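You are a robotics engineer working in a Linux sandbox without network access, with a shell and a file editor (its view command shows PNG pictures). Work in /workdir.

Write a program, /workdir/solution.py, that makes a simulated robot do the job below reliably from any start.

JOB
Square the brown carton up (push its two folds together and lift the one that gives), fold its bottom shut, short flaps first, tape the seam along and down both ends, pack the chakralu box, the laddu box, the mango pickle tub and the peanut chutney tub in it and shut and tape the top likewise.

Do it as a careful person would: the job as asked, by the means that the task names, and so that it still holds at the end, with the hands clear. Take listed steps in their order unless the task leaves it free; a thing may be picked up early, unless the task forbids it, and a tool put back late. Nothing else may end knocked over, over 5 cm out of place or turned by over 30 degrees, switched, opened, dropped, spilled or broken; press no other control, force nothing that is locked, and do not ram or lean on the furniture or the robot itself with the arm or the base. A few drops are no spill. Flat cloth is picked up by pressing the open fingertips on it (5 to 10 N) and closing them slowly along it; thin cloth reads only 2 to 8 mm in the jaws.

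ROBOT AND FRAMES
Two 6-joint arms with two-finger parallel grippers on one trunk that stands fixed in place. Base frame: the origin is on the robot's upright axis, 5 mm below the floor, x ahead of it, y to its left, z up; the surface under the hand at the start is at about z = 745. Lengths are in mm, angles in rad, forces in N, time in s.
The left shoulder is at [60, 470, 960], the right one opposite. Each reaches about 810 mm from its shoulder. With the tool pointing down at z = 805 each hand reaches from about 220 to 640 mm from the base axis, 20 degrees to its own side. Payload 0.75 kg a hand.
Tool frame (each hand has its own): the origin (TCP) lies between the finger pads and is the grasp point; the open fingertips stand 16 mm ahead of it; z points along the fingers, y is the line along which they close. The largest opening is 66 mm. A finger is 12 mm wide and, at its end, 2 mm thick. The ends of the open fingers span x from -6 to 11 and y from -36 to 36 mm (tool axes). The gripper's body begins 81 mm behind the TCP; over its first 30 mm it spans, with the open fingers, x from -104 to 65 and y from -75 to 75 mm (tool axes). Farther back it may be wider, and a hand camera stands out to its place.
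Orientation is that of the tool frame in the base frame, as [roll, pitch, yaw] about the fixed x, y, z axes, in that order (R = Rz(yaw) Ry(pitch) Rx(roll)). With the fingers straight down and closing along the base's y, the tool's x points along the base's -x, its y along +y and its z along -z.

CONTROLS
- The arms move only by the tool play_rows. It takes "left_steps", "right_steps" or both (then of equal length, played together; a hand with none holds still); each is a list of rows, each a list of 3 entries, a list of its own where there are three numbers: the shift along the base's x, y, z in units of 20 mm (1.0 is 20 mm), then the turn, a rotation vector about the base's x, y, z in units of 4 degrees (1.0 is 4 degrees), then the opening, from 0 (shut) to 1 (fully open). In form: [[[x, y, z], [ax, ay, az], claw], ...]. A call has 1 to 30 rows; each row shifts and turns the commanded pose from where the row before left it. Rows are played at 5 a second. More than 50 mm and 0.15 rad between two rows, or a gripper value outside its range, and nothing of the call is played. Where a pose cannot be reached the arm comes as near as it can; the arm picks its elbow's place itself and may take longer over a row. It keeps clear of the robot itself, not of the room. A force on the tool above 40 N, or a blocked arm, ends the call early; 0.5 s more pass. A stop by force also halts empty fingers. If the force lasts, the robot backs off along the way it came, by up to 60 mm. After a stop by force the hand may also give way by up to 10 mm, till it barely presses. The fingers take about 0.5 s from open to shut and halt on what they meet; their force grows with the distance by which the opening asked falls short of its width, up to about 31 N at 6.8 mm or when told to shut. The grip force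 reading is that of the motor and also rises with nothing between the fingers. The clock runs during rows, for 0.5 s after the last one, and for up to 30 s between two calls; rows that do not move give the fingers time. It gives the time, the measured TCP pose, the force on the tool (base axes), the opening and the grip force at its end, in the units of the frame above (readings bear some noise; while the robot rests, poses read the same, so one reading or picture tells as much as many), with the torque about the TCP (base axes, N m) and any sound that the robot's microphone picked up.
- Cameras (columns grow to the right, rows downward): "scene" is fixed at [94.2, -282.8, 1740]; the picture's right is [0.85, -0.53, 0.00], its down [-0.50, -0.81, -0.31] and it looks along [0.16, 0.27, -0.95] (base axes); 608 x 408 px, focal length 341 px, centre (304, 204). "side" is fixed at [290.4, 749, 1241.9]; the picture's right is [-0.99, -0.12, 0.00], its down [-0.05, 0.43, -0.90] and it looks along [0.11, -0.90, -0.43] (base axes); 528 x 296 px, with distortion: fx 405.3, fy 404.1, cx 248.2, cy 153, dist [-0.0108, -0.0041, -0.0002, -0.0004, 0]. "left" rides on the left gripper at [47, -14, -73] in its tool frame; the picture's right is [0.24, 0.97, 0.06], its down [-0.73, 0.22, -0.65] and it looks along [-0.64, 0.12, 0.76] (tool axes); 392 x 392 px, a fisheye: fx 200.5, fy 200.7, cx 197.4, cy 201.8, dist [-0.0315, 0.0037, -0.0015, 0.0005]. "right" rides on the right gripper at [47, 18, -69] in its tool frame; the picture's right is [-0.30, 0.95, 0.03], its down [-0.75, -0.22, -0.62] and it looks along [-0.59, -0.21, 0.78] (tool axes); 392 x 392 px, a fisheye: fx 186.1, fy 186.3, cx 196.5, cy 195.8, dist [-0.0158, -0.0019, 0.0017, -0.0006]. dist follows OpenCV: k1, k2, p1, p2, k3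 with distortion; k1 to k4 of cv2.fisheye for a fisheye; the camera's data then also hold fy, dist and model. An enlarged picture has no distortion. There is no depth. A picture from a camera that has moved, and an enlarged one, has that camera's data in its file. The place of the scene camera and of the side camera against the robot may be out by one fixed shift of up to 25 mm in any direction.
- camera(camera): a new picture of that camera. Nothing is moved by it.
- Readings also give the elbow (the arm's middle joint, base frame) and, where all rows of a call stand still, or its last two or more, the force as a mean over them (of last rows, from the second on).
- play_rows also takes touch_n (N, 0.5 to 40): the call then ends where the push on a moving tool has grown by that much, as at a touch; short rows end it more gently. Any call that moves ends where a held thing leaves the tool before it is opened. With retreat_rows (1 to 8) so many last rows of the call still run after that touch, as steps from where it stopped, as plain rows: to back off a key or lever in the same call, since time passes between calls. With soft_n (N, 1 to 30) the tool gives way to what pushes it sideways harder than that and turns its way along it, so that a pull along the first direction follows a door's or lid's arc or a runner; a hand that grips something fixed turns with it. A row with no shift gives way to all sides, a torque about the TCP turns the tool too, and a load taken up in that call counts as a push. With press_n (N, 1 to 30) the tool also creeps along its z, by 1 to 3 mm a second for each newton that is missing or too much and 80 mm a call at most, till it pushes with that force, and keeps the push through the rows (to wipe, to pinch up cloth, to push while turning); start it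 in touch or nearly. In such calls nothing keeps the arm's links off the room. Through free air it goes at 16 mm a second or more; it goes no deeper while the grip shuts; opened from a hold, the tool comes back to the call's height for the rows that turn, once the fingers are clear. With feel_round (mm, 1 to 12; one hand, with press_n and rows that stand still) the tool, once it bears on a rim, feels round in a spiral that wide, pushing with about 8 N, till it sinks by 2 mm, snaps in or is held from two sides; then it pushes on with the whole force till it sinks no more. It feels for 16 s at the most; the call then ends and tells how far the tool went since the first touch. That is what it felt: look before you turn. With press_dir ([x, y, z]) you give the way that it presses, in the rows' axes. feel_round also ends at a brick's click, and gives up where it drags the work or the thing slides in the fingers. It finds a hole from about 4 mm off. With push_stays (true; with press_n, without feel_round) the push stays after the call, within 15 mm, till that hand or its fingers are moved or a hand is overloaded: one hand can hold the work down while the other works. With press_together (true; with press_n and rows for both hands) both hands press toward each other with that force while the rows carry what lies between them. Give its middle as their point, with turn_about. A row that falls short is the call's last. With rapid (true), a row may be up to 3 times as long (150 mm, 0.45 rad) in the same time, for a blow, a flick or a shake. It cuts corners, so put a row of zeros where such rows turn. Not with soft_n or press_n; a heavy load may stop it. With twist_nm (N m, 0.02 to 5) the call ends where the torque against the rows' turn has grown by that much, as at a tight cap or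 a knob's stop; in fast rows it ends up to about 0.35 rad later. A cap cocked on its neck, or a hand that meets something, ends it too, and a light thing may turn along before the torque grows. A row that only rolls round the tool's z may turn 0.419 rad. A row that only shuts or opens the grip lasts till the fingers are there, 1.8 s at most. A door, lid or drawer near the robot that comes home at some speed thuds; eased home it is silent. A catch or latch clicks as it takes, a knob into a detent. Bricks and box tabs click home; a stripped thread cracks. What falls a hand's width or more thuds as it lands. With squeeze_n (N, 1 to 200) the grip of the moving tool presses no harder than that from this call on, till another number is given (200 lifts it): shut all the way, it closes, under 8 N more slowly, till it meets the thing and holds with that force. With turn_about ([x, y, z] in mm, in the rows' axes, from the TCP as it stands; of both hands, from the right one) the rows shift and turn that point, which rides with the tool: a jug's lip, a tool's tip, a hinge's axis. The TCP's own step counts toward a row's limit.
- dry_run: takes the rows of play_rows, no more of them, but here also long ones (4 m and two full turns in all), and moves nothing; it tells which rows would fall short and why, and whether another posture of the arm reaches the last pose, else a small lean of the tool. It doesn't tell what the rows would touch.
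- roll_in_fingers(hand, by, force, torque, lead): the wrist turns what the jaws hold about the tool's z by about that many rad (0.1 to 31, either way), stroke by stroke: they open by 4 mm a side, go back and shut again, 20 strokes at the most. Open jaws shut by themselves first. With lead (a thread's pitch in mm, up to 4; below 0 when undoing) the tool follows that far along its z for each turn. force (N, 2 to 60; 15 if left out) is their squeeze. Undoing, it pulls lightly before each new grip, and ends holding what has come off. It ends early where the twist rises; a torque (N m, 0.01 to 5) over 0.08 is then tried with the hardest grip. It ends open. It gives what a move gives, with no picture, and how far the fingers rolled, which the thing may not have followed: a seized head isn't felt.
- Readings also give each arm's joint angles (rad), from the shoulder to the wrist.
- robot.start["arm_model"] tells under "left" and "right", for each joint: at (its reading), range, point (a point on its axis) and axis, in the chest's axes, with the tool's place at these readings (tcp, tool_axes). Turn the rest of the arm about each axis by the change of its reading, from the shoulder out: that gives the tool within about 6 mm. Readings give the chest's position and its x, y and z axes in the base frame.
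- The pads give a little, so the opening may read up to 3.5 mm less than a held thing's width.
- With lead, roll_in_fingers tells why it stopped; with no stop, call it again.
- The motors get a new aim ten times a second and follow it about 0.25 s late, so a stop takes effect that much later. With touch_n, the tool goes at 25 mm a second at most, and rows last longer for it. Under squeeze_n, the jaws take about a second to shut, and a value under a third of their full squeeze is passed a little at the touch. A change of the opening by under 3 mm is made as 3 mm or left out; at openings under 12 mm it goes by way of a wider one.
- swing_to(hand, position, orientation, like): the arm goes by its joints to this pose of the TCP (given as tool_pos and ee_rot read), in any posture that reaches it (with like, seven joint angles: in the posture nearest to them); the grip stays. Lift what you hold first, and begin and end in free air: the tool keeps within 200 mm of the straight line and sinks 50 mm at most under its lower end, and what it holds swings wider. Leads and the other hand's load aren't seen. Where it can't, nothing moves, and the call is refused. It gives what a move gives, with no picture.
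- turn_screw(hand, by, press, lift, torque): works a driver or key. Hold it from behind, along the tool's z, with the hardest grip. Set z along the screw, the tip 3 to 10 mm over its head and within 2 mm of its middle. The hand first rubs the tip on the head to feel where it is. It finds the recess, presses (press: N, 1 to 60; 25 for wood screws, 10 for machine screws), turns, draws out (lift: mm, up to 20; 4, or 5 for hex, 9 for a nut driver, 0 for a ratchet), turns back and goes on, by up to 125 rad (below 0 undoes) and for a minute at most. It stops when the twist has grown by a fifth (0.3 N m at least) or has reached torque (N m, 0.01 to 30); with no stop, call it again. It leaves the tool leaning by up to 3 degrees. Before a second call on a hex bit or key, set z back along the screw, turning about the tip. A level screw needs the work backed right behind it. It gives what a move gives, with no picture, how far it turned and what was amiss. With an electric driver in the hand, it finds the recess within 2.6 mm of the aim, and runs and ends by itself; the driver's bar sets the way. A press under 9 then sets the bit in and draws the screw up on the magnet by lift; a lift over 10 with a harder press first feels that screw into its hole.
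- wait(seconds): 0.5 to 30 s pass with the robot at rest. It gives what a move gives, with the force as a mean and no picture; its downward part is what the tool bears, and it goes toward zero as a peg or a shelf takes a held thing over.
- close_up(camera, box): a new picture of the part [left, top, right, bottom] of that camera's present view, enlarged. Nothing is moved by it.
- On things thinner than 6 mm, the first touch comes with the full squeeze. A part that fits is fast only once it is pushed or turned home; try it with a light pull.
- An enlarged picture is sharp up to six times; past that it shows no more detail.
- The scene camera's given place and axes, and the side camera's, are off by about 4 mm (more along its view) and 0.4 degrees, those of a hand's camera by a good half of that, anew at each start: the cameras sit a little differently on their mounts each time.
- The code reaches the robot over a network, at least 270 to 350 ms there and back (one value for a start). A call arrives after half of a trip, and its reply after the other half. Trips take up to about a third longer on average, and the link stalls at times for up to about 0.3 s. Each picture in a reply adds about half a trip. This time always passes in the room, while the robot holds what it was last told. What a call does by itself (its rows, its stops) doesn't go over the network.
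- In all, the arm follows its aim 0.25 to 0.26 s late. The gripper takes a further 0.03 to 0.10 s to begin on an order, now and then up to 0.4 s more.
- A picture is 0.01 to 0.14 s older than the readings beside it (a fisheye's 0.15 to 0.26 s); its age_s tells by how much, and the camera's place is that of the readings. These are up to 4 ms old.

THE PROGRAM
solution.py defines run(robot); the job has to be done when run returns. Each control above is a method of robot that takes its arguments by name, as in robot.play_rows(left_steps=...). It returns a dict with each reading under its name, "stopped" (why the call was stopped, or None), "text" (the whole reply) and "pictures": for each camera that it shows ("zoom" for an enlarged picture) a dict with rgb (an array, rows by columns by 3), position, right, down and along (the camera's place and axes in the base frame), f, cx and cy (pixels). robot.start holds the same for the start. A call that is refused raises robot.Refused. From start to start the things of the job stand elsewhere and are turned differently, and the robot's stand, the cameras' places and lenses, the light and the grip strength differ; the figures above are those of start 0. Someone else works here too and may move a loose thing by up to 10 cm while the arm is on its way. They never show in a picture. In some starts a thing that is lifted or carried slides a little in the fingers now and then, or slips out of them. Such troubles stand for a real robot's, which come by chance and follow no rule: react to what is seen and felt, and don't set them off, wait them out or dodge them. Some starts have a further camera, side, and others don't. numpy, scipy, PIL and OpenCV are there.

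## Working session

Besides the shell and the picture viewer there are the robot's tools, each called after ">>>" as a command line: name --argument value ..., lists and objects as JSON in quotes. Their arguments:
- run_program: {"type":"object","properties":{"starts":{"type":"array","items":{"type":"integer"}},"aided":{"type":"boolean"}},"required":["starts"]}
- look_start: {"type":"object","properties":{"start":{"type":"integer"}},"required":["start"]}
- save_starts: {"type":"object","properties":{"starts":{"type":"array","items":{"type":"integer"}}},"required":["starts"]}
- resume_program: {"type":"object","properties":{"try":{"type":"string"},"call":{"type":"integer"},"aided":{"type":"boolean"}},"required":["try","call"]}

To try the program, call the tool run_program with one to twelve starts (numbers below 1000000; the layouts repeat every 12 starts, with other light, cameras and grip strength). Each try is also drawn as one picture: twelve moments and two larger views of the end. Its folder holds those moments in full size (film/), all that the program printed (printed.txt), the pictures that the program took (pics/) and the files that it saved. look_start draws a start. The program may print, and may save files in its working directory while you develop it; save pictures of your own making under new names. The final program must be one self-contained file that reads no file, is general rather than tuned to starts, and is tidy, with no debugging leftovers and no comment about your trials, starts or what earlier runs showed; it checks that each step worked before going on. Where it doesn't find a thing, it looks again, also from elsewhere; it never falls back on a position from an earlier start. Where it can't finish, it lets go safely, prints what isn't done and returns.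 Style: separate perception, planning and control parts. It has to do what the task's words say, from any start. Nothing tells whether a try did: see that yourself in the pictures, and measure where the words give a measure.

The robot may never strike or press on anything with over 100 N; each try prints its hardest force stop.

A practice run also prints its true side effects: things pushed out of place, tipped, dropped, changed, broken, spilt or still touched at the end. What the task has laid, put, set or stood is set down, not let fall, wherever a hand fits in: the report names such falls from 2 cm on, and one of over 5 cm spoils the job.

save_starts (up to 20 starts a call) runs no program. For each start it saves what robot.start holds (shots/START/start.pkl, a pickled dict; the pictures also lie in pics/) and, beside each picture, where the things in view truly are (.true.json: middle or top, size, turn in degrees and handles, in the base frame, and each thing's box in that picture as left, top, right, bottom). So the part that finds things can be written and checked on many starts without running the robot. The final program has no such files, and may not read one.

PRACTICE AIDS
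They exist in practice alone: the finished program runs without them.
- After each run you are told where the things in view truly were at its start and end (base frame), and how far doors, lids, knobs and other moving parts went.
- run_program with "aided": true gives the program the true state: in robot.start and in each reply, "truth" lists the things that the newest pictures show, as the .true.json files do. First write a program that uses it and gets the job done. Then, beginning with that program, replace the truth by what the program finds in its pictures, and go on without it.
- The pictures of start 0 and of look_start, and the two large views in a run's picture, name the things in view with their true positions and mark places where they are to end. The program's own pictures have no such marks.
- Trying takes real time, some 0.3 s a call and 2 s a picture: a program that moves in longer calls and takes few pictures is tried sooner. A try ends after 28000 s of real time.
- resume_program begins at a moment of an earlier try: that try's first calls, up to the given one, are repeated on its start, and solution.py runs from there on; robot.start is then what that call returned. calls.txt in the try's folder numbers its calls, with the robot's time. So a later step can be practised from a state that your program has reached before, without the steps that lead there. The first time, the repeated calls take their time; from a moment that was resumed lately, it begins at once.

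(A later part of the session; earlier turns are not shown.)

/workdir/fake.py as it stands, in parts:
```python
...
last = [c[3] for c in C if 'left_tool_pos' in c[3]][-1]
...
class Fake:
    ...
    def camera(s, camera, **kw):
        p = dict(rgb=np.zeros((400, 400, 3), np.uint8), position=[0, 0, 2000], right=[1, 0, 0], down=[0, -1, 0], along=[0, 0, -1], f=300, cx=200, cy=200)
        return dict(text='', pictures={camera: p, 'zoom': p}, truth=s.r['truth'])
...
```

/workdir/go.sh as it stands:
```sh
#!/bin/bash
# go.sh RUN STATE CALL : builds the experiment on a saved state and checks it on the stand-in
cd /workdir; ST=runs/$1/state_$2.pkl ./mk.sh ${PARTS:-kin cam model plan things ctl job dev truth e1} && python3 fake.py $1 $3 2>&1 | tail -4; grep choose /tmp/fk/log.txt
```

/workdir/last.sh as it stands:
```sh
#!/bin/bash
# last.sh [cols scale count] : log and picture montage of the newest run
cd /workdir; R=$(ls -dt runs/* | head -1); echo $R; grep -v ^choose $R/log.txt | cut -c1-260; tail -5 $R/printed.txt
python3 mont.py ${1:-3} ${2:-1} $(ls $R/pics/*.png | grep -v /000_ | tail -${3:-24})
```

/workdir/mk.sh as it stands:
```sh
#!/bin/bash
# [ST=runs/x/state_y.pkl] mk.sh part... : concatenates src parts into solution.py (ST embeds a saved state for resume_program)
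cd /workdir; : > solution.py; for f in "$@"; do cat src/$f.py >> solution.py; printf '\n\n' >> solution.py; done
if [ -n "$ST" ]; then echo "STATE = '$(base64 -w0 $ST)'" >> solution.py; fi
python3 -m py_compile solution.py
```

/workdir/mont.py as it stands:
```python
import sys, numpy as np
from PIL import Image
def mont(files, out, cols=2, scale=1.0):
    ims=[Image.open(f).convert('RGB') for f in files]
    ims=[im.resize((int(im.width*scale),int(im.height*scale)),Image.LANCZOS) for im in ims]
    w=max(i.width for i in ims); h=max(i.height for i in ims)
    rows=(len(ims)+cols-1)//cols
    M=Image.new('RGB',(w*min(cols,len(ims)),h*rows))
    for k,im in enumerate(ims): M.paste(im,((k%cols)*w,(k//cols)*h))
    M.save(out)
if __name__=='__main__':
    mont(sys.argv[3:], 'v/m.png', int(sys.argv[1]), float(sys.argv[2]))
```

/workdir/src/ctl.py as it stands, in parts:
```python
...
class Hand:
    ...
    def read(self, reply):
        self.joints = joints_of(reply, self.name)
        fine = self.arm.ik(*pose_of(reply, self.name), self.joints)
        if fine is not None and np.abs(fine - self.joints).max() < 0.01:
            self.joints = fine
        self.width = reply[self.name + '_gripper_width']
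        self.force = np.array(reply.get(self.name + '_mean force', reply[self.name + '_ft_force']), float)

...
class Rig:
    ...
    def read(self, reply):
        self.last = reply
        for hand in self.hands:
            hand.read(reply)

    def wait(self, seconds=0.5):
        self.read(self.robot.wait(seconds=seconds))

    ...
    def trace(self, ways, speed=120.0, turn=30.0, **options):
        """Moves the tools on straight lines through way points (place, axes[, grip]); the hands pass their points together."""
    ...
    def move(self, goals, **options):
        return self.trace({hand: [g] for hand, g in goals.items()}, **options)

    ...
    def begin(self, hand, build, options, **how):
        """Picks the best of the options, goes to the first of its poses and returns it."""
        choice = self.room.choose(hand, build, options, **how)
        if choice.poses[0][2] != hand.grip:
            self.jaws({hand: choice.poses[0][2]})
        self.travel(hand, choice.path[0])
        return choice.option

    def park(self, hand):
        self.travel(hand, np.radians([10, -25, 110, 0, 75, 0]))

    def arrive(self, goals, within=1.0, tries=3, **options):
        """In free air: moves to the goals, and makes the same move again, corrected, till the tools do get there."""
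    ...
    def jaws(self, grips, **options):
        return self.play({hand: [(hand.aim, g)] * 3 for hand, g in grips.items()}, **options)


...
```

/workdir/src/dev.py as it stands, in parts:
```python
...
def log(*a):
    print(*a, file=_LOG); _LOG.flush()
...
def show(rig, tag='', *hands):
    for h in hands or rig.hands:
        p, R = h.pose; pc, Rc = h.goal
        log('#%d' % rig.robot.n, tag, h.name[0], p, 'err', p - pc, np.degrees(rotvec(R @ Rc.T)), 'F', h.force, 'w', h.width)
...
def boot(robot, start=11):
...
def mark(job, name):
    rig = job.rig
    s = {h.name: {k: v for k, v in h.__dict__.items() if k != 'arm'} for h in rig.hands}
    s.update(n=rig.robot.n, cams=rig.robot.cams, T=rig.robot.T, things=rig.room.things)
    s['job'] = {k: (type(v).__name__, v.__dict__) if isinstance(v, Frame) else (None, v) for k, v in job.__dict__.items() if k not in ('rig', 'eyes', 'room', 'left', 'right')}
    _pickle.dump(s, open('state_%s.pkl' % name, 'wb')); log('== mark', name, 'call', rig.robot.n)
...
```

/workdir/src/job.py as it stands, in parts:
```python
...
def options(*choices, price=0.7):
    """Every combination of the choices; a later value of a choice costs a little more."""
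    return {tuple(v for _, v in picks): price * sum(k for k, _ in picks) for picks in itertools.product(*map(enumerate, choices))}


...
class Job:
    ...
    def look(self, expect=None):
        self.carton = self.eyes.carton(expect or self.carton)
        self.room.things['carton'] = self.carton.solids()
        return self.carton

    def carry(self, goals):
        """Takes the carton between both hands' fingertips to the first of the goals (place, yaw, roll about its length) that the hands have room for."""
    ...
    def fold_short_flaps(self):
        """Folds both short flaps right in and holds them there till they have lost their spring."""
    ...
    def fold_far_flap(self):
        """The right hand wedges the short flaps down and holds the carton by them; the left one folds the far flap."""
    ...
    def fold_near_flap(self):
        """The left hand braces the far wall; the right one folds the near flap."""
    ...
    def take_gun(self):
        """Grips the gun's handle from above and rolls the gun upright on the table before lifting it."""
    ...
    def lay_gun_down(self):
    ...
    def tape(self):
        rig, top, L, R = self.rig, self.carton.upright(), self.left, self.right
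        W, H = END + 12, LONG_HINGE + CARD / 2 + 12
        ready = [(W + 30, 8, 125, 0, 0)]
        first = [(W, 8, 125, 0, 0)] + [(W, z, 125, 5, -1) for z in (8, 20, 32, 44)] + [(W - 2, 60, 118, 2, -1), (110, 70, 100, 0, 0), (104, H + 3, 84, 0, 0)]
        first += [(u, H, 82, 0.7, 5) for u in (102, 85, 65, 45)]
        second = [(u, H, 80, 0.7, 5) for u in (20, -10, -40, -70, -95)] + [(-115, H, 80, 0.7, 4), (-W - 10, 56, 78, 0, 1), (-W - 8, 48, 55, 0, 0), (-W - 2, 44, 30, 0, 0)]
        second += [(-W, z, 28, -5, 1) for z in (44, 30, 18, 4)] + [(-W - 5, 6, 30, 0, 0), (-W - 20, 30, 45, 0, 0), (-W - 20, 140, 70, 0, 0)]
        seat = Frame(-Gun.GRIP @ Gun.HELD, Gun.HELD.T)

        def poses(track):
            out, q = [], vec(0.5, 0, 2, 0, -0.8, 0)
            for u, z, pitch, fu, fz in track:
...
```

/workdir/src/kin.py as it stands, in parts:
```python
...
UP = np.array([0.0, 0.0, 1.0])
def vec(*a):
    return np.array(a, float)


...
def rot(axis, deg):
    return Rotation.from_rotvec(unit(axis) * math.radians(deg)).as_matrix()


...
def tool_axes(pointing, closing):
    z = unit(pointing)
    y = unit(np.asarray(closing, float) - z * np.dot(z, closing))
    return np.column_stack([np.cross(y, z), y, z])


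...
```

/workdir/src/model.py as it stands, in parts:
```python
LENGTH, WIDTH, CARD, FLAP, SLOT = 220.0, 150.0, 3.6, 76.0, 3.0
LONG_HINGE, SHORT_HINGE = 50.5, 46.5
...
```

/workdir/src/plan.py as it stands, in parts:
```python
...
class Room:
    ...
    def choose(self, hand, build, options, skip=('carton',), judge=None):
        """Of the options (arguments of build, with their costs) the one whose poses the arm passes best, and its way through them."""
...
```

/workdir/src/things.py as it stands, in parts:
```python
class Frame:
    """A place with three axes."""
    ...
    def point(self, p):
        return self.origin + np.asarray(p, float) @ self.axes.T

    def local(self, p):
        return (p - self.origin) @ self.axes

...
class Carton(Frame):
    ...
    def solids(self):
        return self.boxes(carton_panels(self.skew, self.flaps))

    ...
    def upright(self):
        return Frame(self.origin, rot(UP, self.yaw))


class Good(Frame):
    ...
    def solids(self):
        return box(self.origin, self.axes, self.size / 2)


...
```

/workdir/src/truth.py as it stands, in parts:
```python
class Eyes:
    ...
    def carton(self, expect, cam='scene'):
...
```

```bash
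cd /workdir && cat >> src/job.py <<'E'

    def pack(self, name, column, row):
        """Sets one of the goods down in the carton. The tool leans, so that its camera passes over a long flap and its fingers reach in under a short one."""
        rig, top = self.rig, self.carton.upright()
        good = self.eyes.good(name)
        self.room.things[name] = good.solids()
        hand = min(rig.hands, key=lambda h: np.linalg.norm(good.origin - h.arm.shoulder))
        length, width, height = good.size
        held = Frame((0, -4 if good.is_round else 4, height / 2 + 3), rot(X, 26) @ tool_axes(-UP, -X))

        def pick(turn):
            axes = good.axes @ rot(UP, turn)
            return [(good.origin + axes @ held.origin + z * UP, axes @ held.axes, 1.0) for z in (50, 0)]

        def put(grip):
            axes = rot((0, 1, 0), -15 * column) @ rot(UP, 90 - 90 * row)
            rest = -SHORT_HINGE + CARD * (abs(column) - 0.5) + np.abs(axes[2]) @ (width, length, height) / 2
            v = min(36, WIDTH / 2 - length / 2 - 4)
            return [(top.point(vec(column * u, row * v * part, rest + z) + axes @ held.origin), top.axes @ axes @ held.axes, grip)
                    for u, part, z in ((30, 0, 195), (30, 0, 145), (40, 0.85, 95), (52, 1, 45), (60, 1, 15), (60, 1, 0))]

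        self.room.choose(hand, lambda: put(0.85), {(): 0})
        turn, = rig.begin(hand, pick, options(range(0, 360, 30) if good.is_round else (90, -90), price=0), skip=(name,))
        rig.arrive({hand: (pick(turn)[1][0] + 22 * UP, pick(turn)[1][1])}, speed=50); show(rig, 'over', hand)
        rig.move({hand: pick(turn)[1]}, speed=40); show(rig, 'at', hand)
        rig.jaws({hand: 0.0}, squeeze_n=10); rig.wait(); show(rig, 'shut', hand); log(rig.last[hand.name + '_grasp_force'])
        del self.room.things[name]
        hand.load = held.local(np.zeros(3)), 1.2
        hand.cargo = np.array([(*held.local(vec(0, y, 0)), 34) for y in ((length - width) / 2, (width - length) / 2)])
        rig.move({hand: pick(turn)[0][:2]}, speed=50); self.eyes.good(name)
        rig.begin(hand, lambda: put(0.0), {(): 0}); self.eyes.good(name); show(rig, 'above', hand)
        for pose in put(0.0)[1:]:
            rig.move({hand: pose}, speed=40); show(rig, 'in', hand)
        self.look(); self.eyes.good(name); rig.robot.camera(camera='side')
        rig.jaws({hand: 1.0})
        hand.load, hand.cargo = (np.zeros(3), 0.0), hand.cargo[:0]
        rig.trace({hand: put(1.0)[-2::-1]}, speed=60)
        self.look(); log('    local', self.carton.upright().local(self.eyes.good(name).origin))
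E
cat > src/e1.py <<'E'
def run(robot):
    robot, rig, job = boot(robot)
    job.carry([(vec(400, y), -80, 0) for y in (40, 20)])
    for h in rig.hands: rig.park(h)
    mark(job, 'left')
    job.pack('chakralu box', 1, 1); job.pack('laddu box', -1, 1); rig.park(job.left); job.look()
    mark(job, 'boxes')
E
./go.sh 066_start11 open 195 | tail -20
```

```text
0.4 s
fake ok
choose right (180, 0.8, 0.2) gap 25 ease 0.35 [  19.   50.   71.   51.   79. -121.] [  28.   38.   96.   69.   53. -120.] 
choose left (0, 0.24, 0.2) gap -0 ease 0.35 [ 49.  37. 135. -12. -69.   2.] [ 17.  38. 129. -66. -71.  12.] ([('base', 0, 0, 45)], 15)
choose right (180, 0.8, 0.2) gap 25 ease 0.35 [  19.   50.   71.   51.   79. -121.] [  26.   36.   98.   69.   54. -122.] 
choose left (0, 0.24, 0.2) gap -0 ease 0.35 [ 49.  37. 135. -12. -69.   2.] [ 21.  39. 128. -63. -70.  12.] ([('base', 0, 0, 45)], 14)
choose left () gap 32 ease 0.35 [ 59.  28.  67. -21.  63.  78.] [ 57.  49.  68. -28.  42.  88.] 
choose left (90,) gap 26 ease 0.35 [ 29.  39.  80. -28.  48.  68.] [ 29.  44.  81. -31.  43.  72.] 
choose left () gap -0 ease 0.35 [ 59.  28.  67. -21.  63.  78.] [ 57.  49.  68. -28.  42.  88.] ([('table', 0, 12, 45)], 13)
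choose left () gap 30 ease 0.26 [ 60.  39.  49. -30.  96.  65.] [ 56.  47.  73. -33.  66.  78.] 
choose left (90,) gap 23 ease 0.35 [ 32.  18. 118. -39.  36.  88.] [ 32.  25. 119. -48.  30.  98.] 
choose left () gap -1 ease 0.26 [ 60.  39.  49. -30.  96.  65.] [ 56.  47.  73. -33.  66.  78.] ([('table', -1, 12, 45)], 13)
```

```bash
cd /workdir && python3 - <<'E'
s=open('src/job.py').read()
a=s.index("        def put(grip):"); b=s.index("        self.room.choose(hand, lambda: put(0.85)")
s=s[:a]+'''        def put(grip):
            poses = []
            for lean, u, v, z in ((0, 15, 0, 195), (0, 20, 0, 150), (5, 33, 0.85, 95), (12, 50, 1, 45), (15, 59, 1, 15), (15, 60, 1, 0)):
                axes = rot((0, 1, 0), -lean * column) @ rot(UP, 90 - 90 * row)
                rest = -SHORT_HINGE + CARD * (abs(column) - 0.5) + np.abs(axes[2]) @ (width, length, height) / 2
                middle = vec(column * u, row * v * min(36, WIDTH / 2 - length / 2 - 4), rest + z)
                poses.append((top.point(middle + axes @ held.origin), top.axes @ axes @ held.axes, grip))
            return poses

'''+s[b:]
s=s.replace("rig.begin(hand, lambda: put(0.0), {(): 0});","rig.begin(hand, lambda: put(0.0), {(): 0}, skip=('carton', 'table'));")
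open('src/job.py','w').write(s)
E
./go.sh 066_start11 open 195 | tail -6
```

```text
choose left () gap 32 ease 0.31 [ 60.  37.  52. -25.  82.  72.] [ 57.  49.  68. -28.  42.  88.] 
choose left (90,) gap 26 ease 0.35 [ 29.  39.  80. -28.  48.  68.] [ 29.  44.  81. -31.  43.  72.] 
choose left () gap 39 ease 0.31 [ 60.  37.  52. -25.  82.  72.] [ 57.  49.  68. -28.  42.  88.] 
choose left () gap 30 ease 0.35 [ 59.  30.  65. -25.  76.  73.] [ 56.  47.  73. -33.  66.  78.] 
choose left (90,) gap 23 ease 0.35 [ 32.  18. 118. -39.  36.  88.] [ 32.  25. 119. -48.  30.  98.] 
choose left () gap 39 ease 0.35 [ 59.  30.  65. -25.  76.  73.] [ 56.  47.  73. -33.  66.  78.] 
```

>>> resume_program --try "066_start11" --call 195 --aided true

```text
start 11: the program ran to its end; ended at 668 s after 60 calls; force stops 0; side effects: none; picture: runs/067_start11/film.png
truly, at the start (base frame, mm): brown carton middle [446.0, 51.0, 744.0], turned -79.0 degrees; chakralu box middle [569.0, 262.0, 762.0], turned -157.0 degrees; brown carton inside top [402.0, 43.0, 820.0], turned -79.0 degrees; laddu box middle [435.0, 315.0, 760.0], turned -155.0 degrees; mango pickle tub middle [531.0, -264.0, 761.0], turned -56.0 degrees; peanut chutney tub middle [350.0, -313.0, 761.0], turned -83.0 degrees; brown carton back bottom flap middle [386.0, -113.0, 753.0], turned to 0.0 degrees (shut 90.0, open 0.0); brown carton back wall middle [474.0, -96.0, 753.0], turned to 178.0 degrees (shut 90.0, open 0.0); brown carton left bottom flap middle [356.0, 70.0, 750.0], turned to 0.0 degrees (shut 90.0, open 0.0); brown carton front bottom flap middle [359.0, 35.0, 744.0], turned to 0.0 degrees (shut 90.0, open 0.0); brown carton left wall middle [440.0, 85.0, 750.0], turned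 to 2.0 degrees (shut 90.0, open 0.0); brown carton back top flap middle [561.0, -80.0, 753.0], turned to 0.0 degrees (shut 90.0, open 0.0); brown carton left top flap middle [523.0, 101.0, 750.0], turned to 0.0 degrees (shut 90.0, open 0.0); brown carton front top flap middle [533.0, 67.0, 744.0], turned to 0.0 degrees (shut 90.0, open 0.0); red tape gun middle [482.0, -432.0, 771.0], turned -3.0 degrees
truly, at the end (base frame, mm): brown carton middle [479.0, 50.0, 794.0], turned -80.0 degrees; chakralu box middle [442.0, -20.0, 769.0], turned -170.0 degrees; brown carton inside top [403.0, 38.0, 750.0], turned -80.0 degrees; laddu box middle [422.0, 100.0, 768.0], turned -170.0 degrees; mango pickle tub middle [534.0, -264.0, 761.0], turned -56.0 degrees; peanut chutney tub middle [350.0, -313.0, 761.0], turned -83.0 degrees; brown carton left top flap middle [384.0, 148.0, 879.0], turned to -0.6 degrees (shut 90.0, open 0.0); red tape gun middle [480.0, -445.0, 771.0], turned -16.0 degrees; brown carton left wall middle [384.0, 148.0, 794.0], turned to 90.0 degrees (shut 90.0, open 0.0); brown carton right top flap middle [422.0, -73.0, 879.0], turned to -0.0 degrees (shut 90.0, open 0.0); brown carton front top flap middle [478.0, 50.0, 883.0], turned to 0.8 degrees (shut 90.0, open 0.0); brown carton back top flap middle [328.0, 25.0, 883.0], turned to 0.4 degrees (shut 90.0, open 0.0)
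truly, parts that move: brown carton back bottom flap turns from 90 (shut) to 0 (open) degrees: 0 at the start, 0 to 90.3 on the way, 90.1 at the end; brown carton back wall turns from 90 (shut) to 0 (open) degrees: 178 at the start, 90 to 178 on the way, 90 at the end; brown carton left bottom flap turns from 90 (shut) to 0 (open) degrees: 0 at the start, 0 to 90 on the way, 89.8 at the end; brown carton front bottom flap turns from 90 (shut) to 0 (open) degrees: 0 at the start, 0 to 90.2 on the way, 90.1 at the end; brown carton left wall turns from 90 (shut) to 0 (open) degrees: 2 at the start, 2 to 90 on the way, 90 at the end; brown carton back top flap turns from 90 (shut) to 0 (open) degrees: 0 at the start, 0 to 0.4 on the way, 0.4 at the end; brown carton left top flap turns from 90 (shut) to 0 (open) degrees: 0 at the start, -0.6 to 0 on the way, -0.6 at the end; brown carton front top flap turns from 90 (shut) to 0 (open) degrees: 0 at the start, 0 to 1.2 on the way, 0.8 at the end
```

```bash
cd /workdir && ./last.sh 4 0.8 16
```

```text
runs/067_start11
best_of (array([400.,  20.]), -80, 0) -0
#202 carton [403.1  37.2 794.1] az -80.2 up [-0.0, 0.0, 1.0] skew 90 [[0, 0, 1, 0], [90, 90, 90, 90]] n 11
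== mark left call 206
   chakralu box [569.0, 262.0, 762.0] -157.0 [88.0, 57.0, 39.0] 0 
#210 over l [572.3 262.9 806.3] err [-0.3 -0.6 -0.2] [0.1 0.1 0.2] F [ 3.5 -2.   4.1] w 65.9
#211 at l [572.2 263.2 783.1] err [-0.4 -0.4 -1.4] [0.1 0.2 0.2] F [ 1.6 -0.4  3.7] w 65.9
#213 shut l [572.  263.2 782.8] err [-0.6 -0.4 -1.7] [0.1 0.3 0.2] F [-1.3  1.   3.9] w 54.4
8.6
   chakralu box [569.0, 261.0, 817.0] -157.0 [88.0, 57.0, 39.0] 0 
   chakralu box [403.0, 23.0, 964.0] -170.0 [88.0, 57.0, 39.0] 2 
#217 above l [408.5  24.2 987.8] err [-1.2  1.1  1.3] [0.1 0.1 0.2] F [-10.5  17.5  -6. ] w 54.4
#218 in l [410.4  17.8 944.8] err [-0.  -0.4  3.4] [-0.4  0.1  0.1] F [ 2.1 -3.8  3.9] w 54.4
#219 in l [434.9  11.1 890.2] err [-0.1 -0.   1.4] [-0.1  0.2  0.4] F [ 2.2 -5.2  3.1] w 54.4
#220 in l [442.7  -1.7 844.2] err [1.4 0.5 2.8] [-0.1 -0.3  0.2] F [ 2.  -4.9  3.7] w 54.4
#221 in l [444.   -9.5 814.7] err [1.3 0.5 2.3] [ 0.1 -0.1  0.2] F [ 2.2 -3.9  2. ] w 54.4
#222 in l [444.5 -10.1 800.3] err [1.7 0.8 2.9] [-0.2 -0.2  0.4] F [-4.5  7.8  2.9] w 54.4
#223 carton [403.1  37.2 794.1] az -80.2 up [-0.0, 0.0, 1.0] skew 90 [[0, 0, 1, 0], [90, 90, 90, 90]] n 11
   chakralu box [441.0, -18.0, 777.0] -169.0 [88.0, 57.0, 39.0] 16 
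#228 carton [403.2  37.3 794.2] az -80.2 up [-0.0, 0.0, 1.0] skew 90 [[0, 0, 1, 0], [90, 90, 90, 90]] n 11
   chakralu box [442.0, -20.0, 769.0] -170.0 [88.0, 57.0, 39.0] 0 
    local [ 63.1  28.5 -25.2]
   laddu box [435.0, 315.0, 760.0] -155.0 [83.0, 54.0, 37.0] 0 
#234 over l [439.2 318.2 803.1] err [ 0.6  1.5 -0.4] [0.2 0.1 0.3] F [ 3.5 -1.1  4.1] w 65.9
#235 at l [439.1 317.6 781.2] err [ 0.5  0.9 -0.3] [0.4 0.  0.2] F [ 3.6 -0.9  4.1] w 65.9
#237 shut l [438.2 317.6 779.2] err [-0.4  0.9 -2.3] [0.4 0.2 0. ] F [ 2.4 -2.2  3. ] w 51.4
8.4
   laddu box [435.0, 315.0, 815.0] -155.0 [83.0, 54.0, 37.0] 0 
   laddu box [395.0, 50.0, 965.0] -171.0 [83.0, 54.0, 37.0] 0 
#241 above l [401.2  50.9 984. ] err [-3.4 -1.8 -0.6] [ 0.4 -0.  -0.2] F [-9.6 15.8 -6.5] w 51.4
#242 in l [401.6  55.5 940.6] err [-2.1 -2.2  1.1] [-0.  -0.1 -0.2] F [ 0.7 -3.8  4. ] w 51.4
#243 in l [423.9  71.2 887.7] err [-2.6 -1.7  1. ] [ 0.2  0.1 -0.4] F [-8.8 12.9 -1.3] w 51.4
#244 in l [426.2  87.5 840.5] err [-2.2 -0.4  1.2] [0.2 0.  0.2] F [-10.  15.  -1.] w 51.4
#245 in l [425.6  95.1 810.1] err [-1.4 -0.5 -0. ] [ 0.1  0.1 -0.1] F [-1.7  2.8  1.1] w 51.4
#246 in l [426.6  94.1 799.1] err [-0.3 -2.5  4. ] [-0.2 -0.3  0. ] F [ 2.1 -3.2  4.2] w 51.4
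#247 carton [403.2  37.4 794.1] az -80.2 up [-0.0, 0.0, 1.0] skew 90 [[0, 0, 1, 0], [90, 90, 90, 90]] n 11
   laddu box [421.0, 98.0, 781.0] -170.0 [83.0, 54.0, 37.0] 14 
#252 carton [403.1  37.4 794.2] az -80.4 up [0.0, 0.0, 1.0] skew 90 [[0, 0, 1, -1], [90, 90, 90, 90]] n 11
   laddu box [422.0, 100.0, 768.0] -170.0 [83.0, 54.0, 37.0] 0 
    local [-58.5  29.1 -26.2]
#255 carton [403.   37.4 794.4] az -80.3 up [0.0, -0.0, 1.0] skew 90 [[0, 0, 1, -1], [90, 90, 90, 90]] n 6
== mark boxes call 255
```

View /workdir/v/m.png

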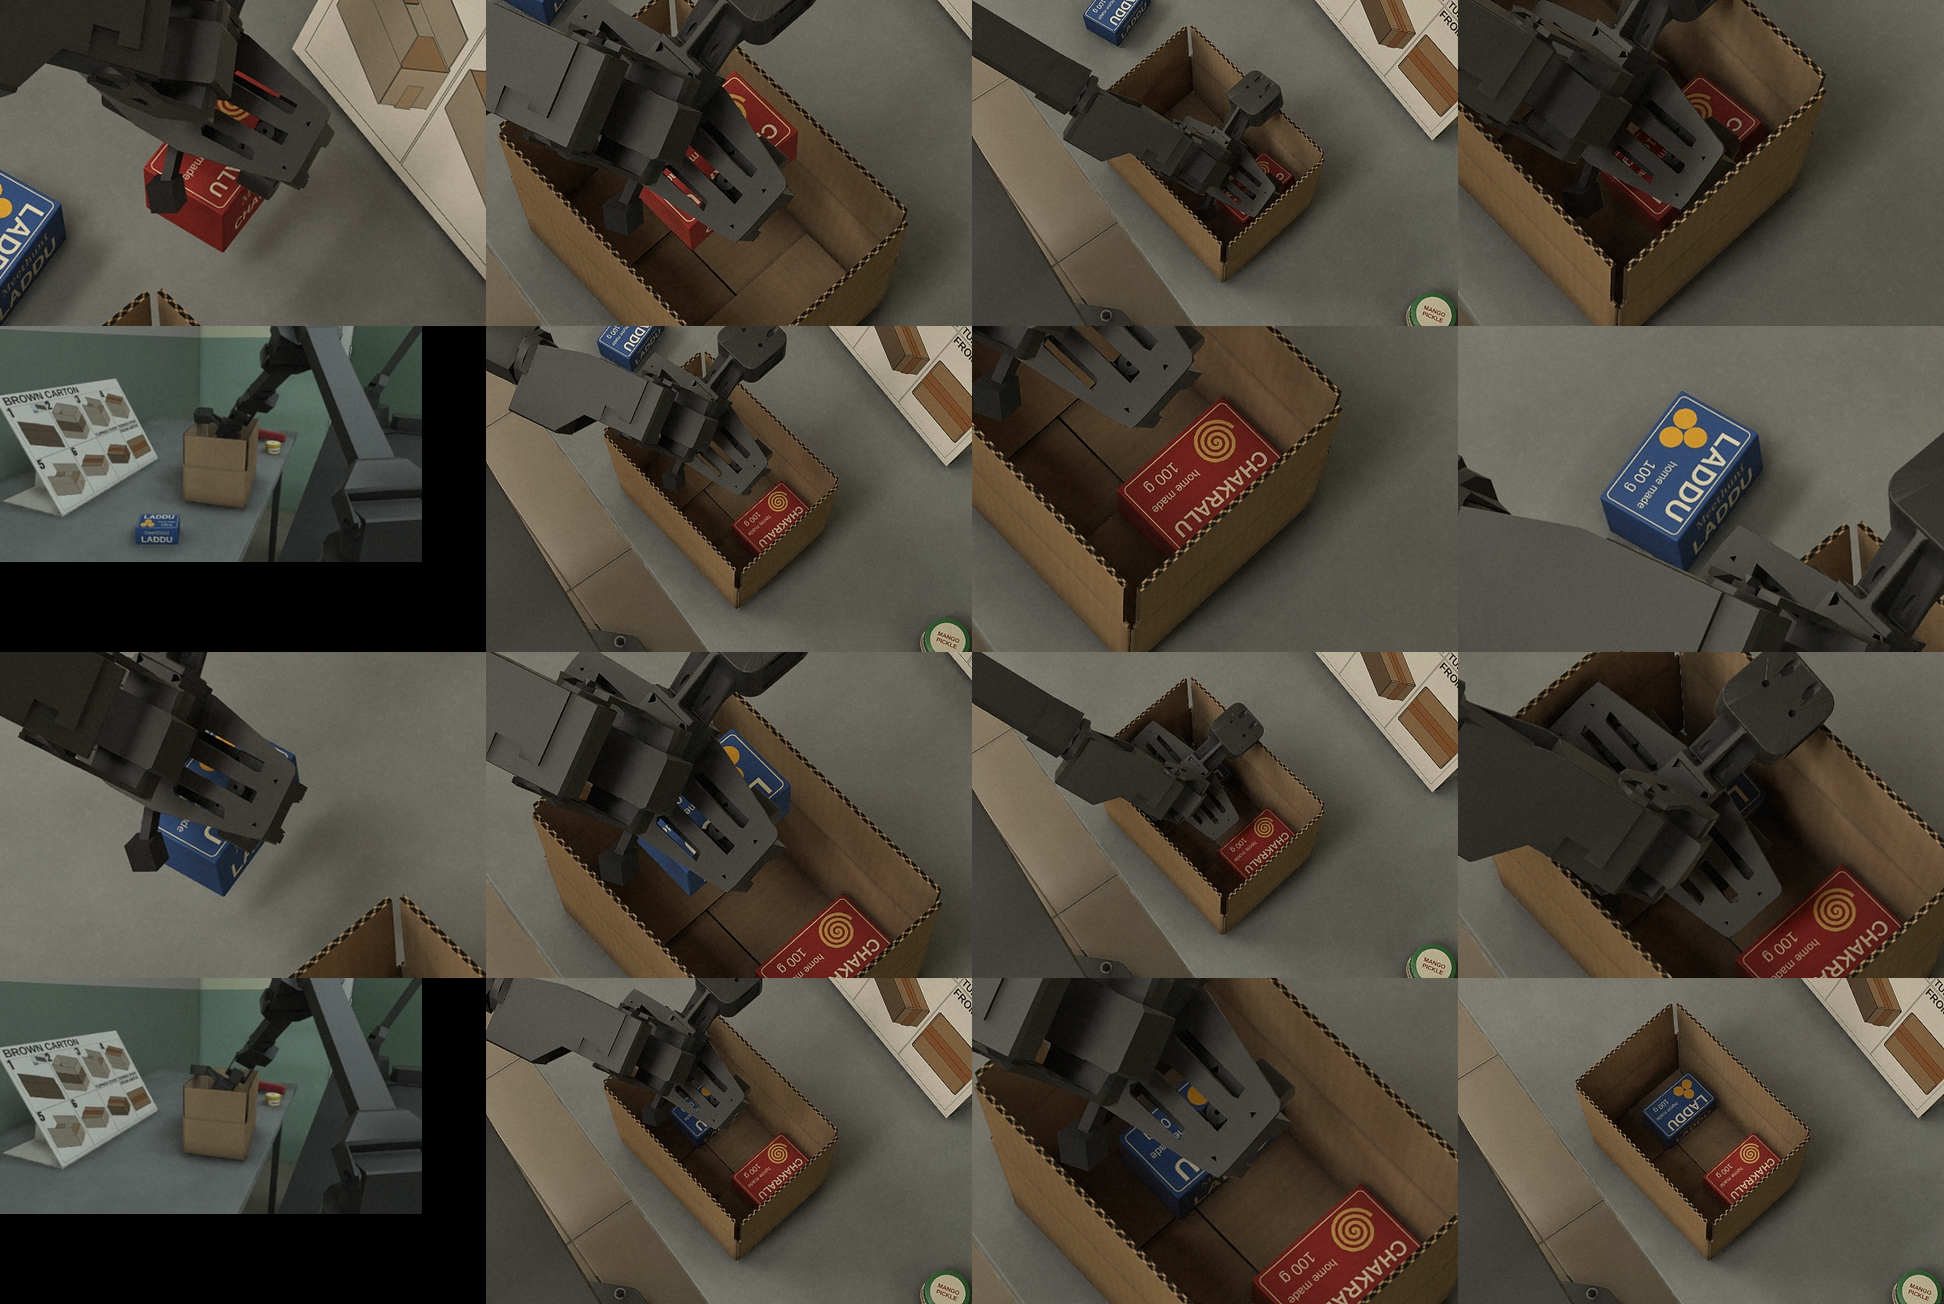

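```bash
cd /workdir
cat > src/e1.py <<'E'
def run(robot):
    robot, rig, job = boot(robot)
    job.carry([(vec(400, y), -85, 0) for y in (-70,)])
    for h in rig.hands: rig.park(h)
    mark(job, 'right')
    job.pack('mango pickle tub', 0, -1); job.pack('peanut chutney tub', 0, 1); rig.park(job.right); job.look()
    mark(job, 'packed')
    job.carry([(vec(408, -45), -60, 0)]); mark(job, 'slid')
    job.fold_short_flaps(); mark(job, 'short')
    job.fold_far_flap(); mark(job, 'far')
    job.fold_near_flap(); mark(job, 'tent')
E
sed -i 's/        if self.carton.flaps\[0, 1::2\].min() < 85: raise Failed(.wedge.)/        if 5 < self.carton.flaps[0, 1::2].min() < 85: raise Failed("wedge")/' src/job.py
./go.sh 067_start11 boxes 255 | tail -22
```

```text
    ~~~~~~~~~~~~~~~~^^^^^^^^^^^^^^^^^^^^^^^^^^^^^^^^^^
  File "solution.py", line 341, in choose
    raise Failed('the %s hand cannot reach %s' % (hand.name, np.round(poses[-1][0])))
Failed: the right hand cannot reach [368. -73. 788.]
choose right (0, 0.8, 0.2) gap 22 ease 0.35 [28. 37. 96. 69. 53. 60.] [ 15.  29. 113.  70.  55.  47.] 
choose left (0, 0.24, 0.2) gap 24 ease 0.35 [ 17.  38. 128. -67. -71.  13.] [ 32.  43. 113. -61. -63.  21.] 
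```

```bash
cd /workdir && python3 - <<'E'
s=open('src/job.py').read()
a=s.index("        def put(grip):"); b=s.index("        self.room.choose(hand, lambda: put(0.85)")
s=s[:a]+'''        def put(grip):
            poses, away = [], hand.arm.side
            for part, u, v, z in ((0, 15, 0, 190), (0, 20, 0, 150), (0.3, 34, 0.85, 95), (0.8, 54, 1, 45), (1, 65, 1, 15), (1, 66, 1, 0)):
                lean = 18 * part * column or (0 if column else away * (14 - 10 * part))
                axes = rot((0, 1, 0), -lean) @ rot(UP, 90 - 90 * row)
                rest = -SHORT_HINGE + CARD * (abs(column) - 0.5) + np.abs(axes[2]) @ (width, length, height) / 2
                middle = vec(column * u, row * (min(36, WIDTH / 2 - length / 2 - 4) - 20 * (1 - v)), rest + z)
                poses.append((top.point(middle + axes @ held.origin), top.axes @ axes @ held.axes, grip))
            return poses

'''+s[b:]
open('src/job.py','w').write(s)
E
sed -i 's/\[(vec(400, y), -85, 0) for y in (-70,)\]/[(vec(400, -80), -95, 0)]/' src/e1.py
./go.sh 067_start11 boxes 255 | tail -22
```

```text
1.2 s
fake ok
choose right (0, 0.8, 0.2) gap 22 ease 0.35 [28. 37. 96. 69. 53. 60.] [ 16.  23. 126.  83.  47.  41.] 
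choose left (0, 0.24, 0.2) gap 24 ease 0.35 [ 17.  38. 128. -67. -71.  13.] [ 29.  48.  99. -77. -66.  33.] 
choose right () gap 29 ease 0.29 [  39.   38.   51.   28.  100. -136.] [  43.   52.   63.   22.   81. -139.] 
choose right (0,) gap 17 ease 0.35 [ 21.  27. 100.  12.  28. -22.] [ 21.  34. 101.  16.  21. -26.] 
choose right () gap 37 ease 0.29 [  39.   38.   51.   28.  100. -136.] [  43.   52.   63.   22.   81. -139.] 
choose right () gap 29 ease 0.35 [ 53.  17.  86. -19.  53.  70.] [ 53.  40.  87. -32.  40.  82.] 
choose right (150,) gap 25 ease 0.35 [  18.   23.  109.   18.   70. -148.] [  18.   29.  110.   19.   63. -151.] 
choose right () gap 37 ease 0.35 [ 53.  17.  86. -19.  53.  70.] [ 53.  40.  87. -32.  40.  82.] 
choose right (0, 0.8, 0.2) gap 22 ease 0.34 [ 15.  23. 126.  83.  48.  41.] [18. 50. 70. 51. 80. 59.] 
choose left (0, 0.24, 0.2) gap -0 ease 0.35 [ 28.  48.  99. -77. -66.  33.] [ 50.  38. 133. -10. -67.   2.] ([('base', 0, 13, 45)], 14)
choose left (-1, -0.15) gap 16 ease 0.34 [ 47.  14. 118.  65.  19.  24.] [50. 33. 89. 18. 41. 69.] 
choose right (-1, 0) gap 17 ease 0.35 [ 21.  42.  69.  42.  81. -20.] [34. 42. 72. 22. 67. -5.] 
choose left (-1, -0.15) gap 15 ease 0.35 [29. 28. 97. 74. 47. 87.] [ 46.  26. 113. 116.  22.  53.] 
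choose right () gap 28 ease 0.32 [  53.   32.   70.   -2.   73. -157.] [  53.   38.   77.   -3.   60. -156.] 
choose right (1, -50) gap 17 ease 0.35 [  71.   15.  111.  -47.   32. -104.] [  64.   29.   96.  -41.   30. -115.] 
choose left (-1, -0.45) gap 14 ease 0.35 [30. 43. 86. 76. 50. 84.] [32. 41. 89. 79. 48. 82.] 
```

>>> resume_program --try "067_start11" --call 255 --aided true

```text
start 11: the program ran to its end; ended at 1006 s after 122 calls; force stops 0; side effects: the hand isn't clear of parcel; picture: runs/068_start11/film.png
truly, at the start (base frame, mm): brown carton middle [446.0, 51.0, 744.0], turned -79.0 degrees; chakralu box middle [569.0, 262.0, 762.0], turned -157.0 degrees; brown carton inside top [402.0, 43.0, 820.0], turned -79.0 degrees; laddu box middle [435.0, 315.0, 760.0], turned -155.0 degrees; mango pickle tub middle [531.0, -264.0, 761.0], turned -56.0 degrees; peanut chutney tub middle [350.0, -313.0, 761.0], turned -83.0 degrees; brown carton back bottom flap middle [386.0, -113.0, 753.0], turned to 0.0 degrees (shut 90.0, open 0.0); brown carton back wall middle [474.0, -96.0, 753.0], turned to 178.0 degrees (shut 90.0, open 0.0); brown carton left bottom flap middle [356.0, 70.0, 750.0], turned to 0.0 degrees (shut 90.0, open 0.0); brown carton front bottom flap middle [359.0, 35.0, 744.0], turned to 0.0 degrees (shut 90.0, open 0.0); brown carton left wall middle [440.0, 85.0, 750.0], turned to 2.0 degrees (shut 90.0, open 0.0); brown carton back top flap middle [561.0, -80.0, 753.0], turned to 0.0 degrees (shut 90.0, open 0.0); brown carton left top flap middle [523.0, 101.0, 750.0], turned to 0.0 degrees (shut 90.0, open 0.0); brown carton front top flap middle [533.0, 67.0, 744.0], turned to 0.0 degrees (shut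 90.0, open 0.0); red tape gun middle [482.0, -432.0, 771.0], turned -3.0 degrees
truly, at the end (base frame, mm): brown carton middle [469.0, -10.0, 794.0], turned -59.0 degrees; chakralu box middle [464.0, -96.0, 769.0], turned -149.0 degrees; laddu box middle [391.0, 27.0, 768.0], turned -148.0 degrees; peanut chutney tub middle [432.0, -26.0, 765.0], turned 150.0 degrees; brown carton back top flap middle [364.0, -73.0, 868.0], turned to 52.8 degrees (shut 90.0, open 0.0); brown carton front top flap middle [443.0, -25.0, 868.0], turned to 52.5 degrees (shut 90.0, open 0.0); brown carton left top flap middle [365.0, 14.0, 843.0], turned to 87.2 degrees (shut 90.0, open 0.0); brown carton left wall middle [346.0, 46.0, 794.0], turned to 89.9 degrees (shut 90.0, open 0.0); brown carton front bottom flap middle [437.0, -29.0, 744.0], turned to 90.0 degrees (shut 90.0, open 0.0); brown carton back wall middle [338.0, -89.0, 794.0], turned to 90.1 degrees (shut 90.0, open 0.0); brown carton left bottom flap middle [365.0, 14.0, 747.0], turned to 89.7 degrees (shut 90.0, open 0.0); brown carton right top flap middle [442.0, -112.0, 843.0], turned to 87.2 degrees (shut 90.0, open 0.0); brown carton back bottom flap middle [370.0, -69.0, 744.0], turned to 90.0 degrees (shut 90.0, open 0.0); brown carton right bottom flap middle [442.0, -112.0, 747.0], turned to 89.7 degrees (shut 90.0, open 0.0); brown carton right wall middle [461.0, -145.0, 794.0], turned to 89.9 degrees (shut 90.0, open 0.0); carton leaflet middle [776.0, 136.0, 874.0], turned -88.0 degrees
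truly, parts that move: brown carton back bottom flap turns from 90 (shut) to 0 (open) degrees: 0 at the start, 0 to 90.2 on the way, 90 at the end; brown carton back wall turns from 90 (shut) to 0 (open) degrees: 178 at the start, 90 to 178 on the way, 90.1 at the end; brown carton left bottom flap turns from 90 (shut) to 0 (open) degrees: 0 at the start, 0 to 89.9 on the way, 89.7 at the end; brown carton front bottom flap turns from 90 (shut) to 0 (open) degrees: 0 at the start, 0 to 90.2 on the way, 90 at the end; brown carton left wall turns from 90 (shut) to 0 (open) degrees: 2 at the start, 2 to 90 on the way, 89.9 at the end; brown carton back top flap turns from 90 (shut) to 0 (open) degrees: 0 at the start, -0.2 to 90.3 on the way, 52.8 at the end; brown carton left top flap turns from 90 (shut) to 0 (open) degrees: 0 at the start, -1 to 130.7 on the way, 87.2 at the end; brown carton front top flap turns from 90 (shut) to 0 (open) degrees: 0 at the start, -0.4 to 90.6 on the way, 52.5 at the end
```

```bash
cd /workdir && ./last.sh 6 0.6 30
```

```text
runs/068_start11
best_of (array([400., -80.]), -95, 0) 10
#264 carton [407.1 -79.5 794.1] az -94.1 up [0.0, 0.0, 1.0] skew 90 [[0, 0, 1, -1], [90, 90, 90, 90]] n 11
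== mark right call 268
   mango pickle tub [534.0, -264.0, 761.0] -56.0 [55.0, 55.0, 39.0] 0 
#272 over r [ 530.4 -266.4  804.9] err [-0.3 -0.2 -0.6] [ 0.1  0.  -0.1] F [1.4 0.  4.5] w 65.9
#273 at r [ 530.6 -266.8  783.4] err [-0.1 -0.5 -0.1] [ 0.  -0.  -0.3] F [2.2 0.6 4.9] w 65.9
#275 shut r [ 529.3 -267.6  780.9] err [-1.4 -1.4 -2.6] [-0.2  0.1 -0.5] F [ 0.1 -0.3  3.5] w 52.2
8.9
   mango pickle tub [538.0, -261.0, 817.0] -56.0 [55.0, 55.0, 39.0] 1 
   mango pickle tub [387.0, -80.0, 967.0] 86.0 [55.0, 55.0, 39.0] 14 
#279 above r [396.6 -86.2 985.2] err [ 1.8 -2.1  1.9] [-0.6 -0.1 -0.8] F [-15.4 -12.4  -5.8] w 52.2
#280 in r [397.1 -85.3 945.1] err [ 2.3 -1.3  1.9] [-0.4 -0.2 -0.8] F [2.2 0.7 3.3] w 52.2
#281 in r [380.6 -82.9 888.4] err [ 2.7 -1.2  1.1] [-0.3 -0.3 -0.5] F [2.  1.9 2.5] w 52.2
#282 in r [378.  -80.4 836.5] err [ 2.9 -0.9  1. ] [-0.5 -0.3 -0.8] F [-11.1 -11.5   1.4] w 52.2
#283 in r [379.  -80.7 806.5] err [ 3.9 -1.9  1.8] [-0.2 -0.2 -0.6] F [-10.9 -10.7   2.7] w 52.2
#284 in r [378.2 -79.3 795.2] err [ 3.1 -0.6  5.5] [-0.1 -0.4 -0.4] F [3.5 1.9 7.8] w 52.2
#285 carton [407.1 -79.5 794.1] az -94.1 up [0.0, 0.0, 1.0] skew 90 [[0, 0, 0, -1], [90, 90, 90, 90]] n 11
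   mango pickle tub [368.0, -78.0, 776.0] 86.0 [55.0, 55.0, 39.0] 4 
#290 carton [407.2 -79.5 794.2] az -94.1 up [-0.0, 0.0, 1.0] skew 90 [[0, 0, 0, -1], [90, 90, 90, 90]] n 11
   mango pickle tub [368.0, -76.0, 765.0] 87.0 [55.0, 55.0, 39.0] 0 
    local [ -0.7 -39.3 -29.2]
   peanut chutney tub [350.0, -313.0, 761.0] -83.0 [55.0, 55.0, 39.0] 0 
#296 over r [ 353.  -315.1  805.4] err [-0.7 -0.5 -0.1] [-0.   0.  -0.2] F [ 1.7 -0.3  4.8] w 65.9
#297 at r [ 353.2 -315.1  782.7] err [-0.5 -0.6 -0.8] [-0.   0.  -0.1] F [2.7 0.3 3.6] w 65.9
#299 shut r [ 352.4 -314.   781.7] err [-1.3  0.5 -1.8] [0.1 0.1 0.1] F [-0.  -0.1  3.3] w 52.5
8.2
   peanut chutney tub [352.0, -314.0, 814.0] -83.0 [55.0, 55.0, 39.0] 0 
   peanut chutney tub [423.0, -77.0, 962.0] 115.0 [55.0, 55.0, 39.0] 15 
#304 above r [419.7 -83.4 987.2] err [1.  2.4 3.9] [ 0.  -0.8  0.5] F [0.5 0.6 3.9] w 52.5
#305 in r [418.7 -83.1 947.4] err [-0.1  2.6  4.1] [ 0.  -0.8  0.2] F [ 1.9 -0.1  4.2] w 52.5
#306 in r [436.2 -82.9 891.8] err [0.4 2.9 4.4] [ 0.3 -0.6  0.3] F [-6.3 -7.   1.5] w 52.5
#307 in r [438.8 -80.5 838.9] err [-0.1  3.6  3.3] [ 0.1 -0.8  0.5] F [ -7.1 -11.2   1.8] w 52.5
#308 in r [438.8 -79.6 809. ] err [-0.1  3.7  4.2] [ 0.5 -0.8  0.5] F [-6.3 -9.8  1.8] w 52.5
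#309 in r [439.2 -78.5 796.4] err [0.2 4.8 6.6] [ 0.5 -0.8  0.7] F [ 0.3 -0.7  5.4] w 52.2
#310 carton [407.2 -79.4 794.2] az -94.1 up [-0.0, 0.0, 1.0] skew 90 [[0, 0, 0, -1], [90, 90, 90, 90]] n 11
   peanut chutney tub [441.0, -77.0, 770.0] 115.0 [55.0, 55.0, 39.0] 8 
#315 carton [407.3 -79.3 794.3] az -94.1 up [-0.0, 0.0, 1.0] skew 90 [[0, 0, 0, -1], [90, 90, 90, 90]] n 11
   peanut chutney tub [444.0, -76.0, 765.0] 115.0 [55.0, 55.0, 39.0] 0 
    local [ -6.   36.4 -29.3]
#318 carton [407.2 -79.4 794.3] az -94.1 up [-0.0, 0.0, 1.0] skew 90 [[0, 0, 0, -1], [90, 90, 90, 90]] n 7
== mark packed call 318
best_of (array([408., -45.]), -60, 0) 0
#327 carton [406.1 -48.9 794.2] az -60.1 up [0.0, -0.0, 1.0] skew 90 [[0, 0, 0, -1], [90, 90, 90, 90]] n 11
== mark slid call 327
#336 carton [406.3 -48.8 794.1] az -60.0 up [0.0, -0.0, 1.0] skew 90 [[0, 133, 0, 131], [90, 90, 90, 90]] n 11
#338 carton [406.3 -48.8 794.1] az -60.1 up [0.0, 0.0, 1.0] skew 90 [[0, 80, 0, 79], [90, 90, 90, 90]] n 11
== mark short call 338
#342 wedge r [377.1 -63.7 869.6] err [-0.5  1.6 -0.1] [-0.1 -0.1  0.2] F [1.9 2.  4.1] w 59.2
#343 wedge r [377.6 -64.8 854.2] err [0.  0.5 0.4] [-0.2 -0.2  0.4] F [-0.2 -1.2  5.4] w 58.1
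#344 carton [406.4 -48.8 794.3] az -60.1 up [0.0, 0.0, 1.0] skew 90 [[0, 83, 0, 88], [90, 90, 90, 90]] n 11
#345 wedge r [377.5 -64.3 842.2] err [-0.1  1.1  0.5] [-0.1 -0.2  0.4] F [1.2 2.5 4.9] w 57.4
#346 carton [406.3 -48.9 794.2] az -60.0 up [0.0, 0.0, 1.0] skew 90 [[0, 92, 0, 97], [90, 90, 90, 90]] n 11
#347 wedge r [377.6 -64.5 839.1] err [-0.1  0.9  8.3] [ 0.1 -0.4  0.4] F [-1.7 -1.4 16. ] w 57.7
#348 carton [406.4 -48.7 794.2] az -60.1 up [0.0, 0.0, 1.0] skew 90 [[0, 94, 0, 99], [90, 90, 90, 90]] n 11
#349 wedge r [377.5 -64.4 839.4] err [-0.2  1.   8.6] [ 0.1 -0.4  0.4] F [1.9 2.9 3.8] w 58.1
#350 carton [406.4 -48.7 794.2] az -60.1 up [0.0, 0.0, 1.0] skew 90 [[0, 94, 0, 99], [90, 90, 90, 90]] n 11
#351  l [408.6  55.  914.1] err [9.3 2.9 7.6] [-0.8 -0.9  0.9] F [13.3 -0.8 -0.5] w 0.0
#351  r [377.2 -64.4 839.4] err [-0.5  1.   8.6] [ 0.1 -0.4  0.5] F [2.2 1.7 4. ] w 58.1
#352 carton [405.8 -48.5 794.2] az -60.0 up [0.0, -0.0, 1.0] skew 90 [[0, 94, 28, 99], [90, 90, 90, 90]] n 11
#354  l [374.3  29.8 861.4] err [-1.4 -8.9 15.5] [-2.2 -0.7 -0.6] F [-2.   2.3 14. ] w 0.0
#354  r [377.2 -64.2 839.5] err [-0.5  1.2  8.7] [ 0.1 -0.4  0.6] F [4.3 4.8 2.1] w 58.1
#355 carton [405.7 -48.5 794.1] az -59.9 up [0.0, -0.0, 1.0] skew 90 [[0, 94, 91, 99], [90, 90, 90, 90]] n 11
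#360 carton [405.7 -48.5 794.3] az -59.9 up [0.0, -0.0, 1.0] skew 90 [[0, 87, 53, 87], [90, 90, 90, 90]] n 11
== mark far call 360
#377 carton [403.5 -49.2 794.2] az -58.8 up [0.0, -0.0, 1.0] skew 90 [[53, 87, 52, 87], [90, 90, 90, 90]] n 11
== mark tent call 377
```

```bash
cd /workdir
sed -i 's/\[(W, z, 125, 5, -1) for z in (8, 20, 32, 44)\]/[(W, z, 125, 6.5, -1) for z in (4, 14, 24, 34, 44)]/; s/ready = \[(W + 30, 8, 125, 0, 0)\]/ready = [(W + 30, 4, 125, 0, 0)]/; s/first = \[(W, 8, 125, 0, 0)\]/first = [(W, 4, 125, 0, 0)]/' src/job.py
cat > src/e1.py <<'E'
def run(robot):
    robot, rig, job = boot(robot)
    job.carry([(vec(405, -60), -50, 0)]); mark(job, 'slid')
    rig.park(job.right)
    job.take_gun(); mark(job, 'armed')
    job.tape(); mark(job, 'taped')
    job.lay_gun_down()
    for h in rig.hands: rig.park(h)
    job.look(); mark(job, 'done')
E
./go.sh 068_start11 tent 377 | tail -22
```

```text
2.9 s
fake ok
choose right (180, 1.2, 0.2) gap 26 ease 0.27 [  21.   46.   72.   41.   75. -116.] [  21.   54.   55.   37.   87. -117.] 
choose left (0, 0.24, 0.2) gap -44 ease 0.35 [ 53.  37. 133.  -6. -67.   1.] [ 64.  38. 130.  15. -65.  -3.] ([('base', -44, 9, 44)], 10)
choose right (-1, -14, 30, -60, -60) gap 13 ease 0.31 [   2.   20.  111.    5.   56. -151.] [  27.   36.  116.  -61.  108. -134.] 
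choose right () gap -46 ease 0.34 [ 11.  35. 111. -26. -66.  50.] [ 78.  20.  93.  53. -46. -68.] ([('base', -46, 51, 29)], 67)
choose left (1,) gap 14 ease 0.35 [ 51.  21. 115. -42. -25.  31.] [  37.   48.   67. -127.  -66.   77.] 
```

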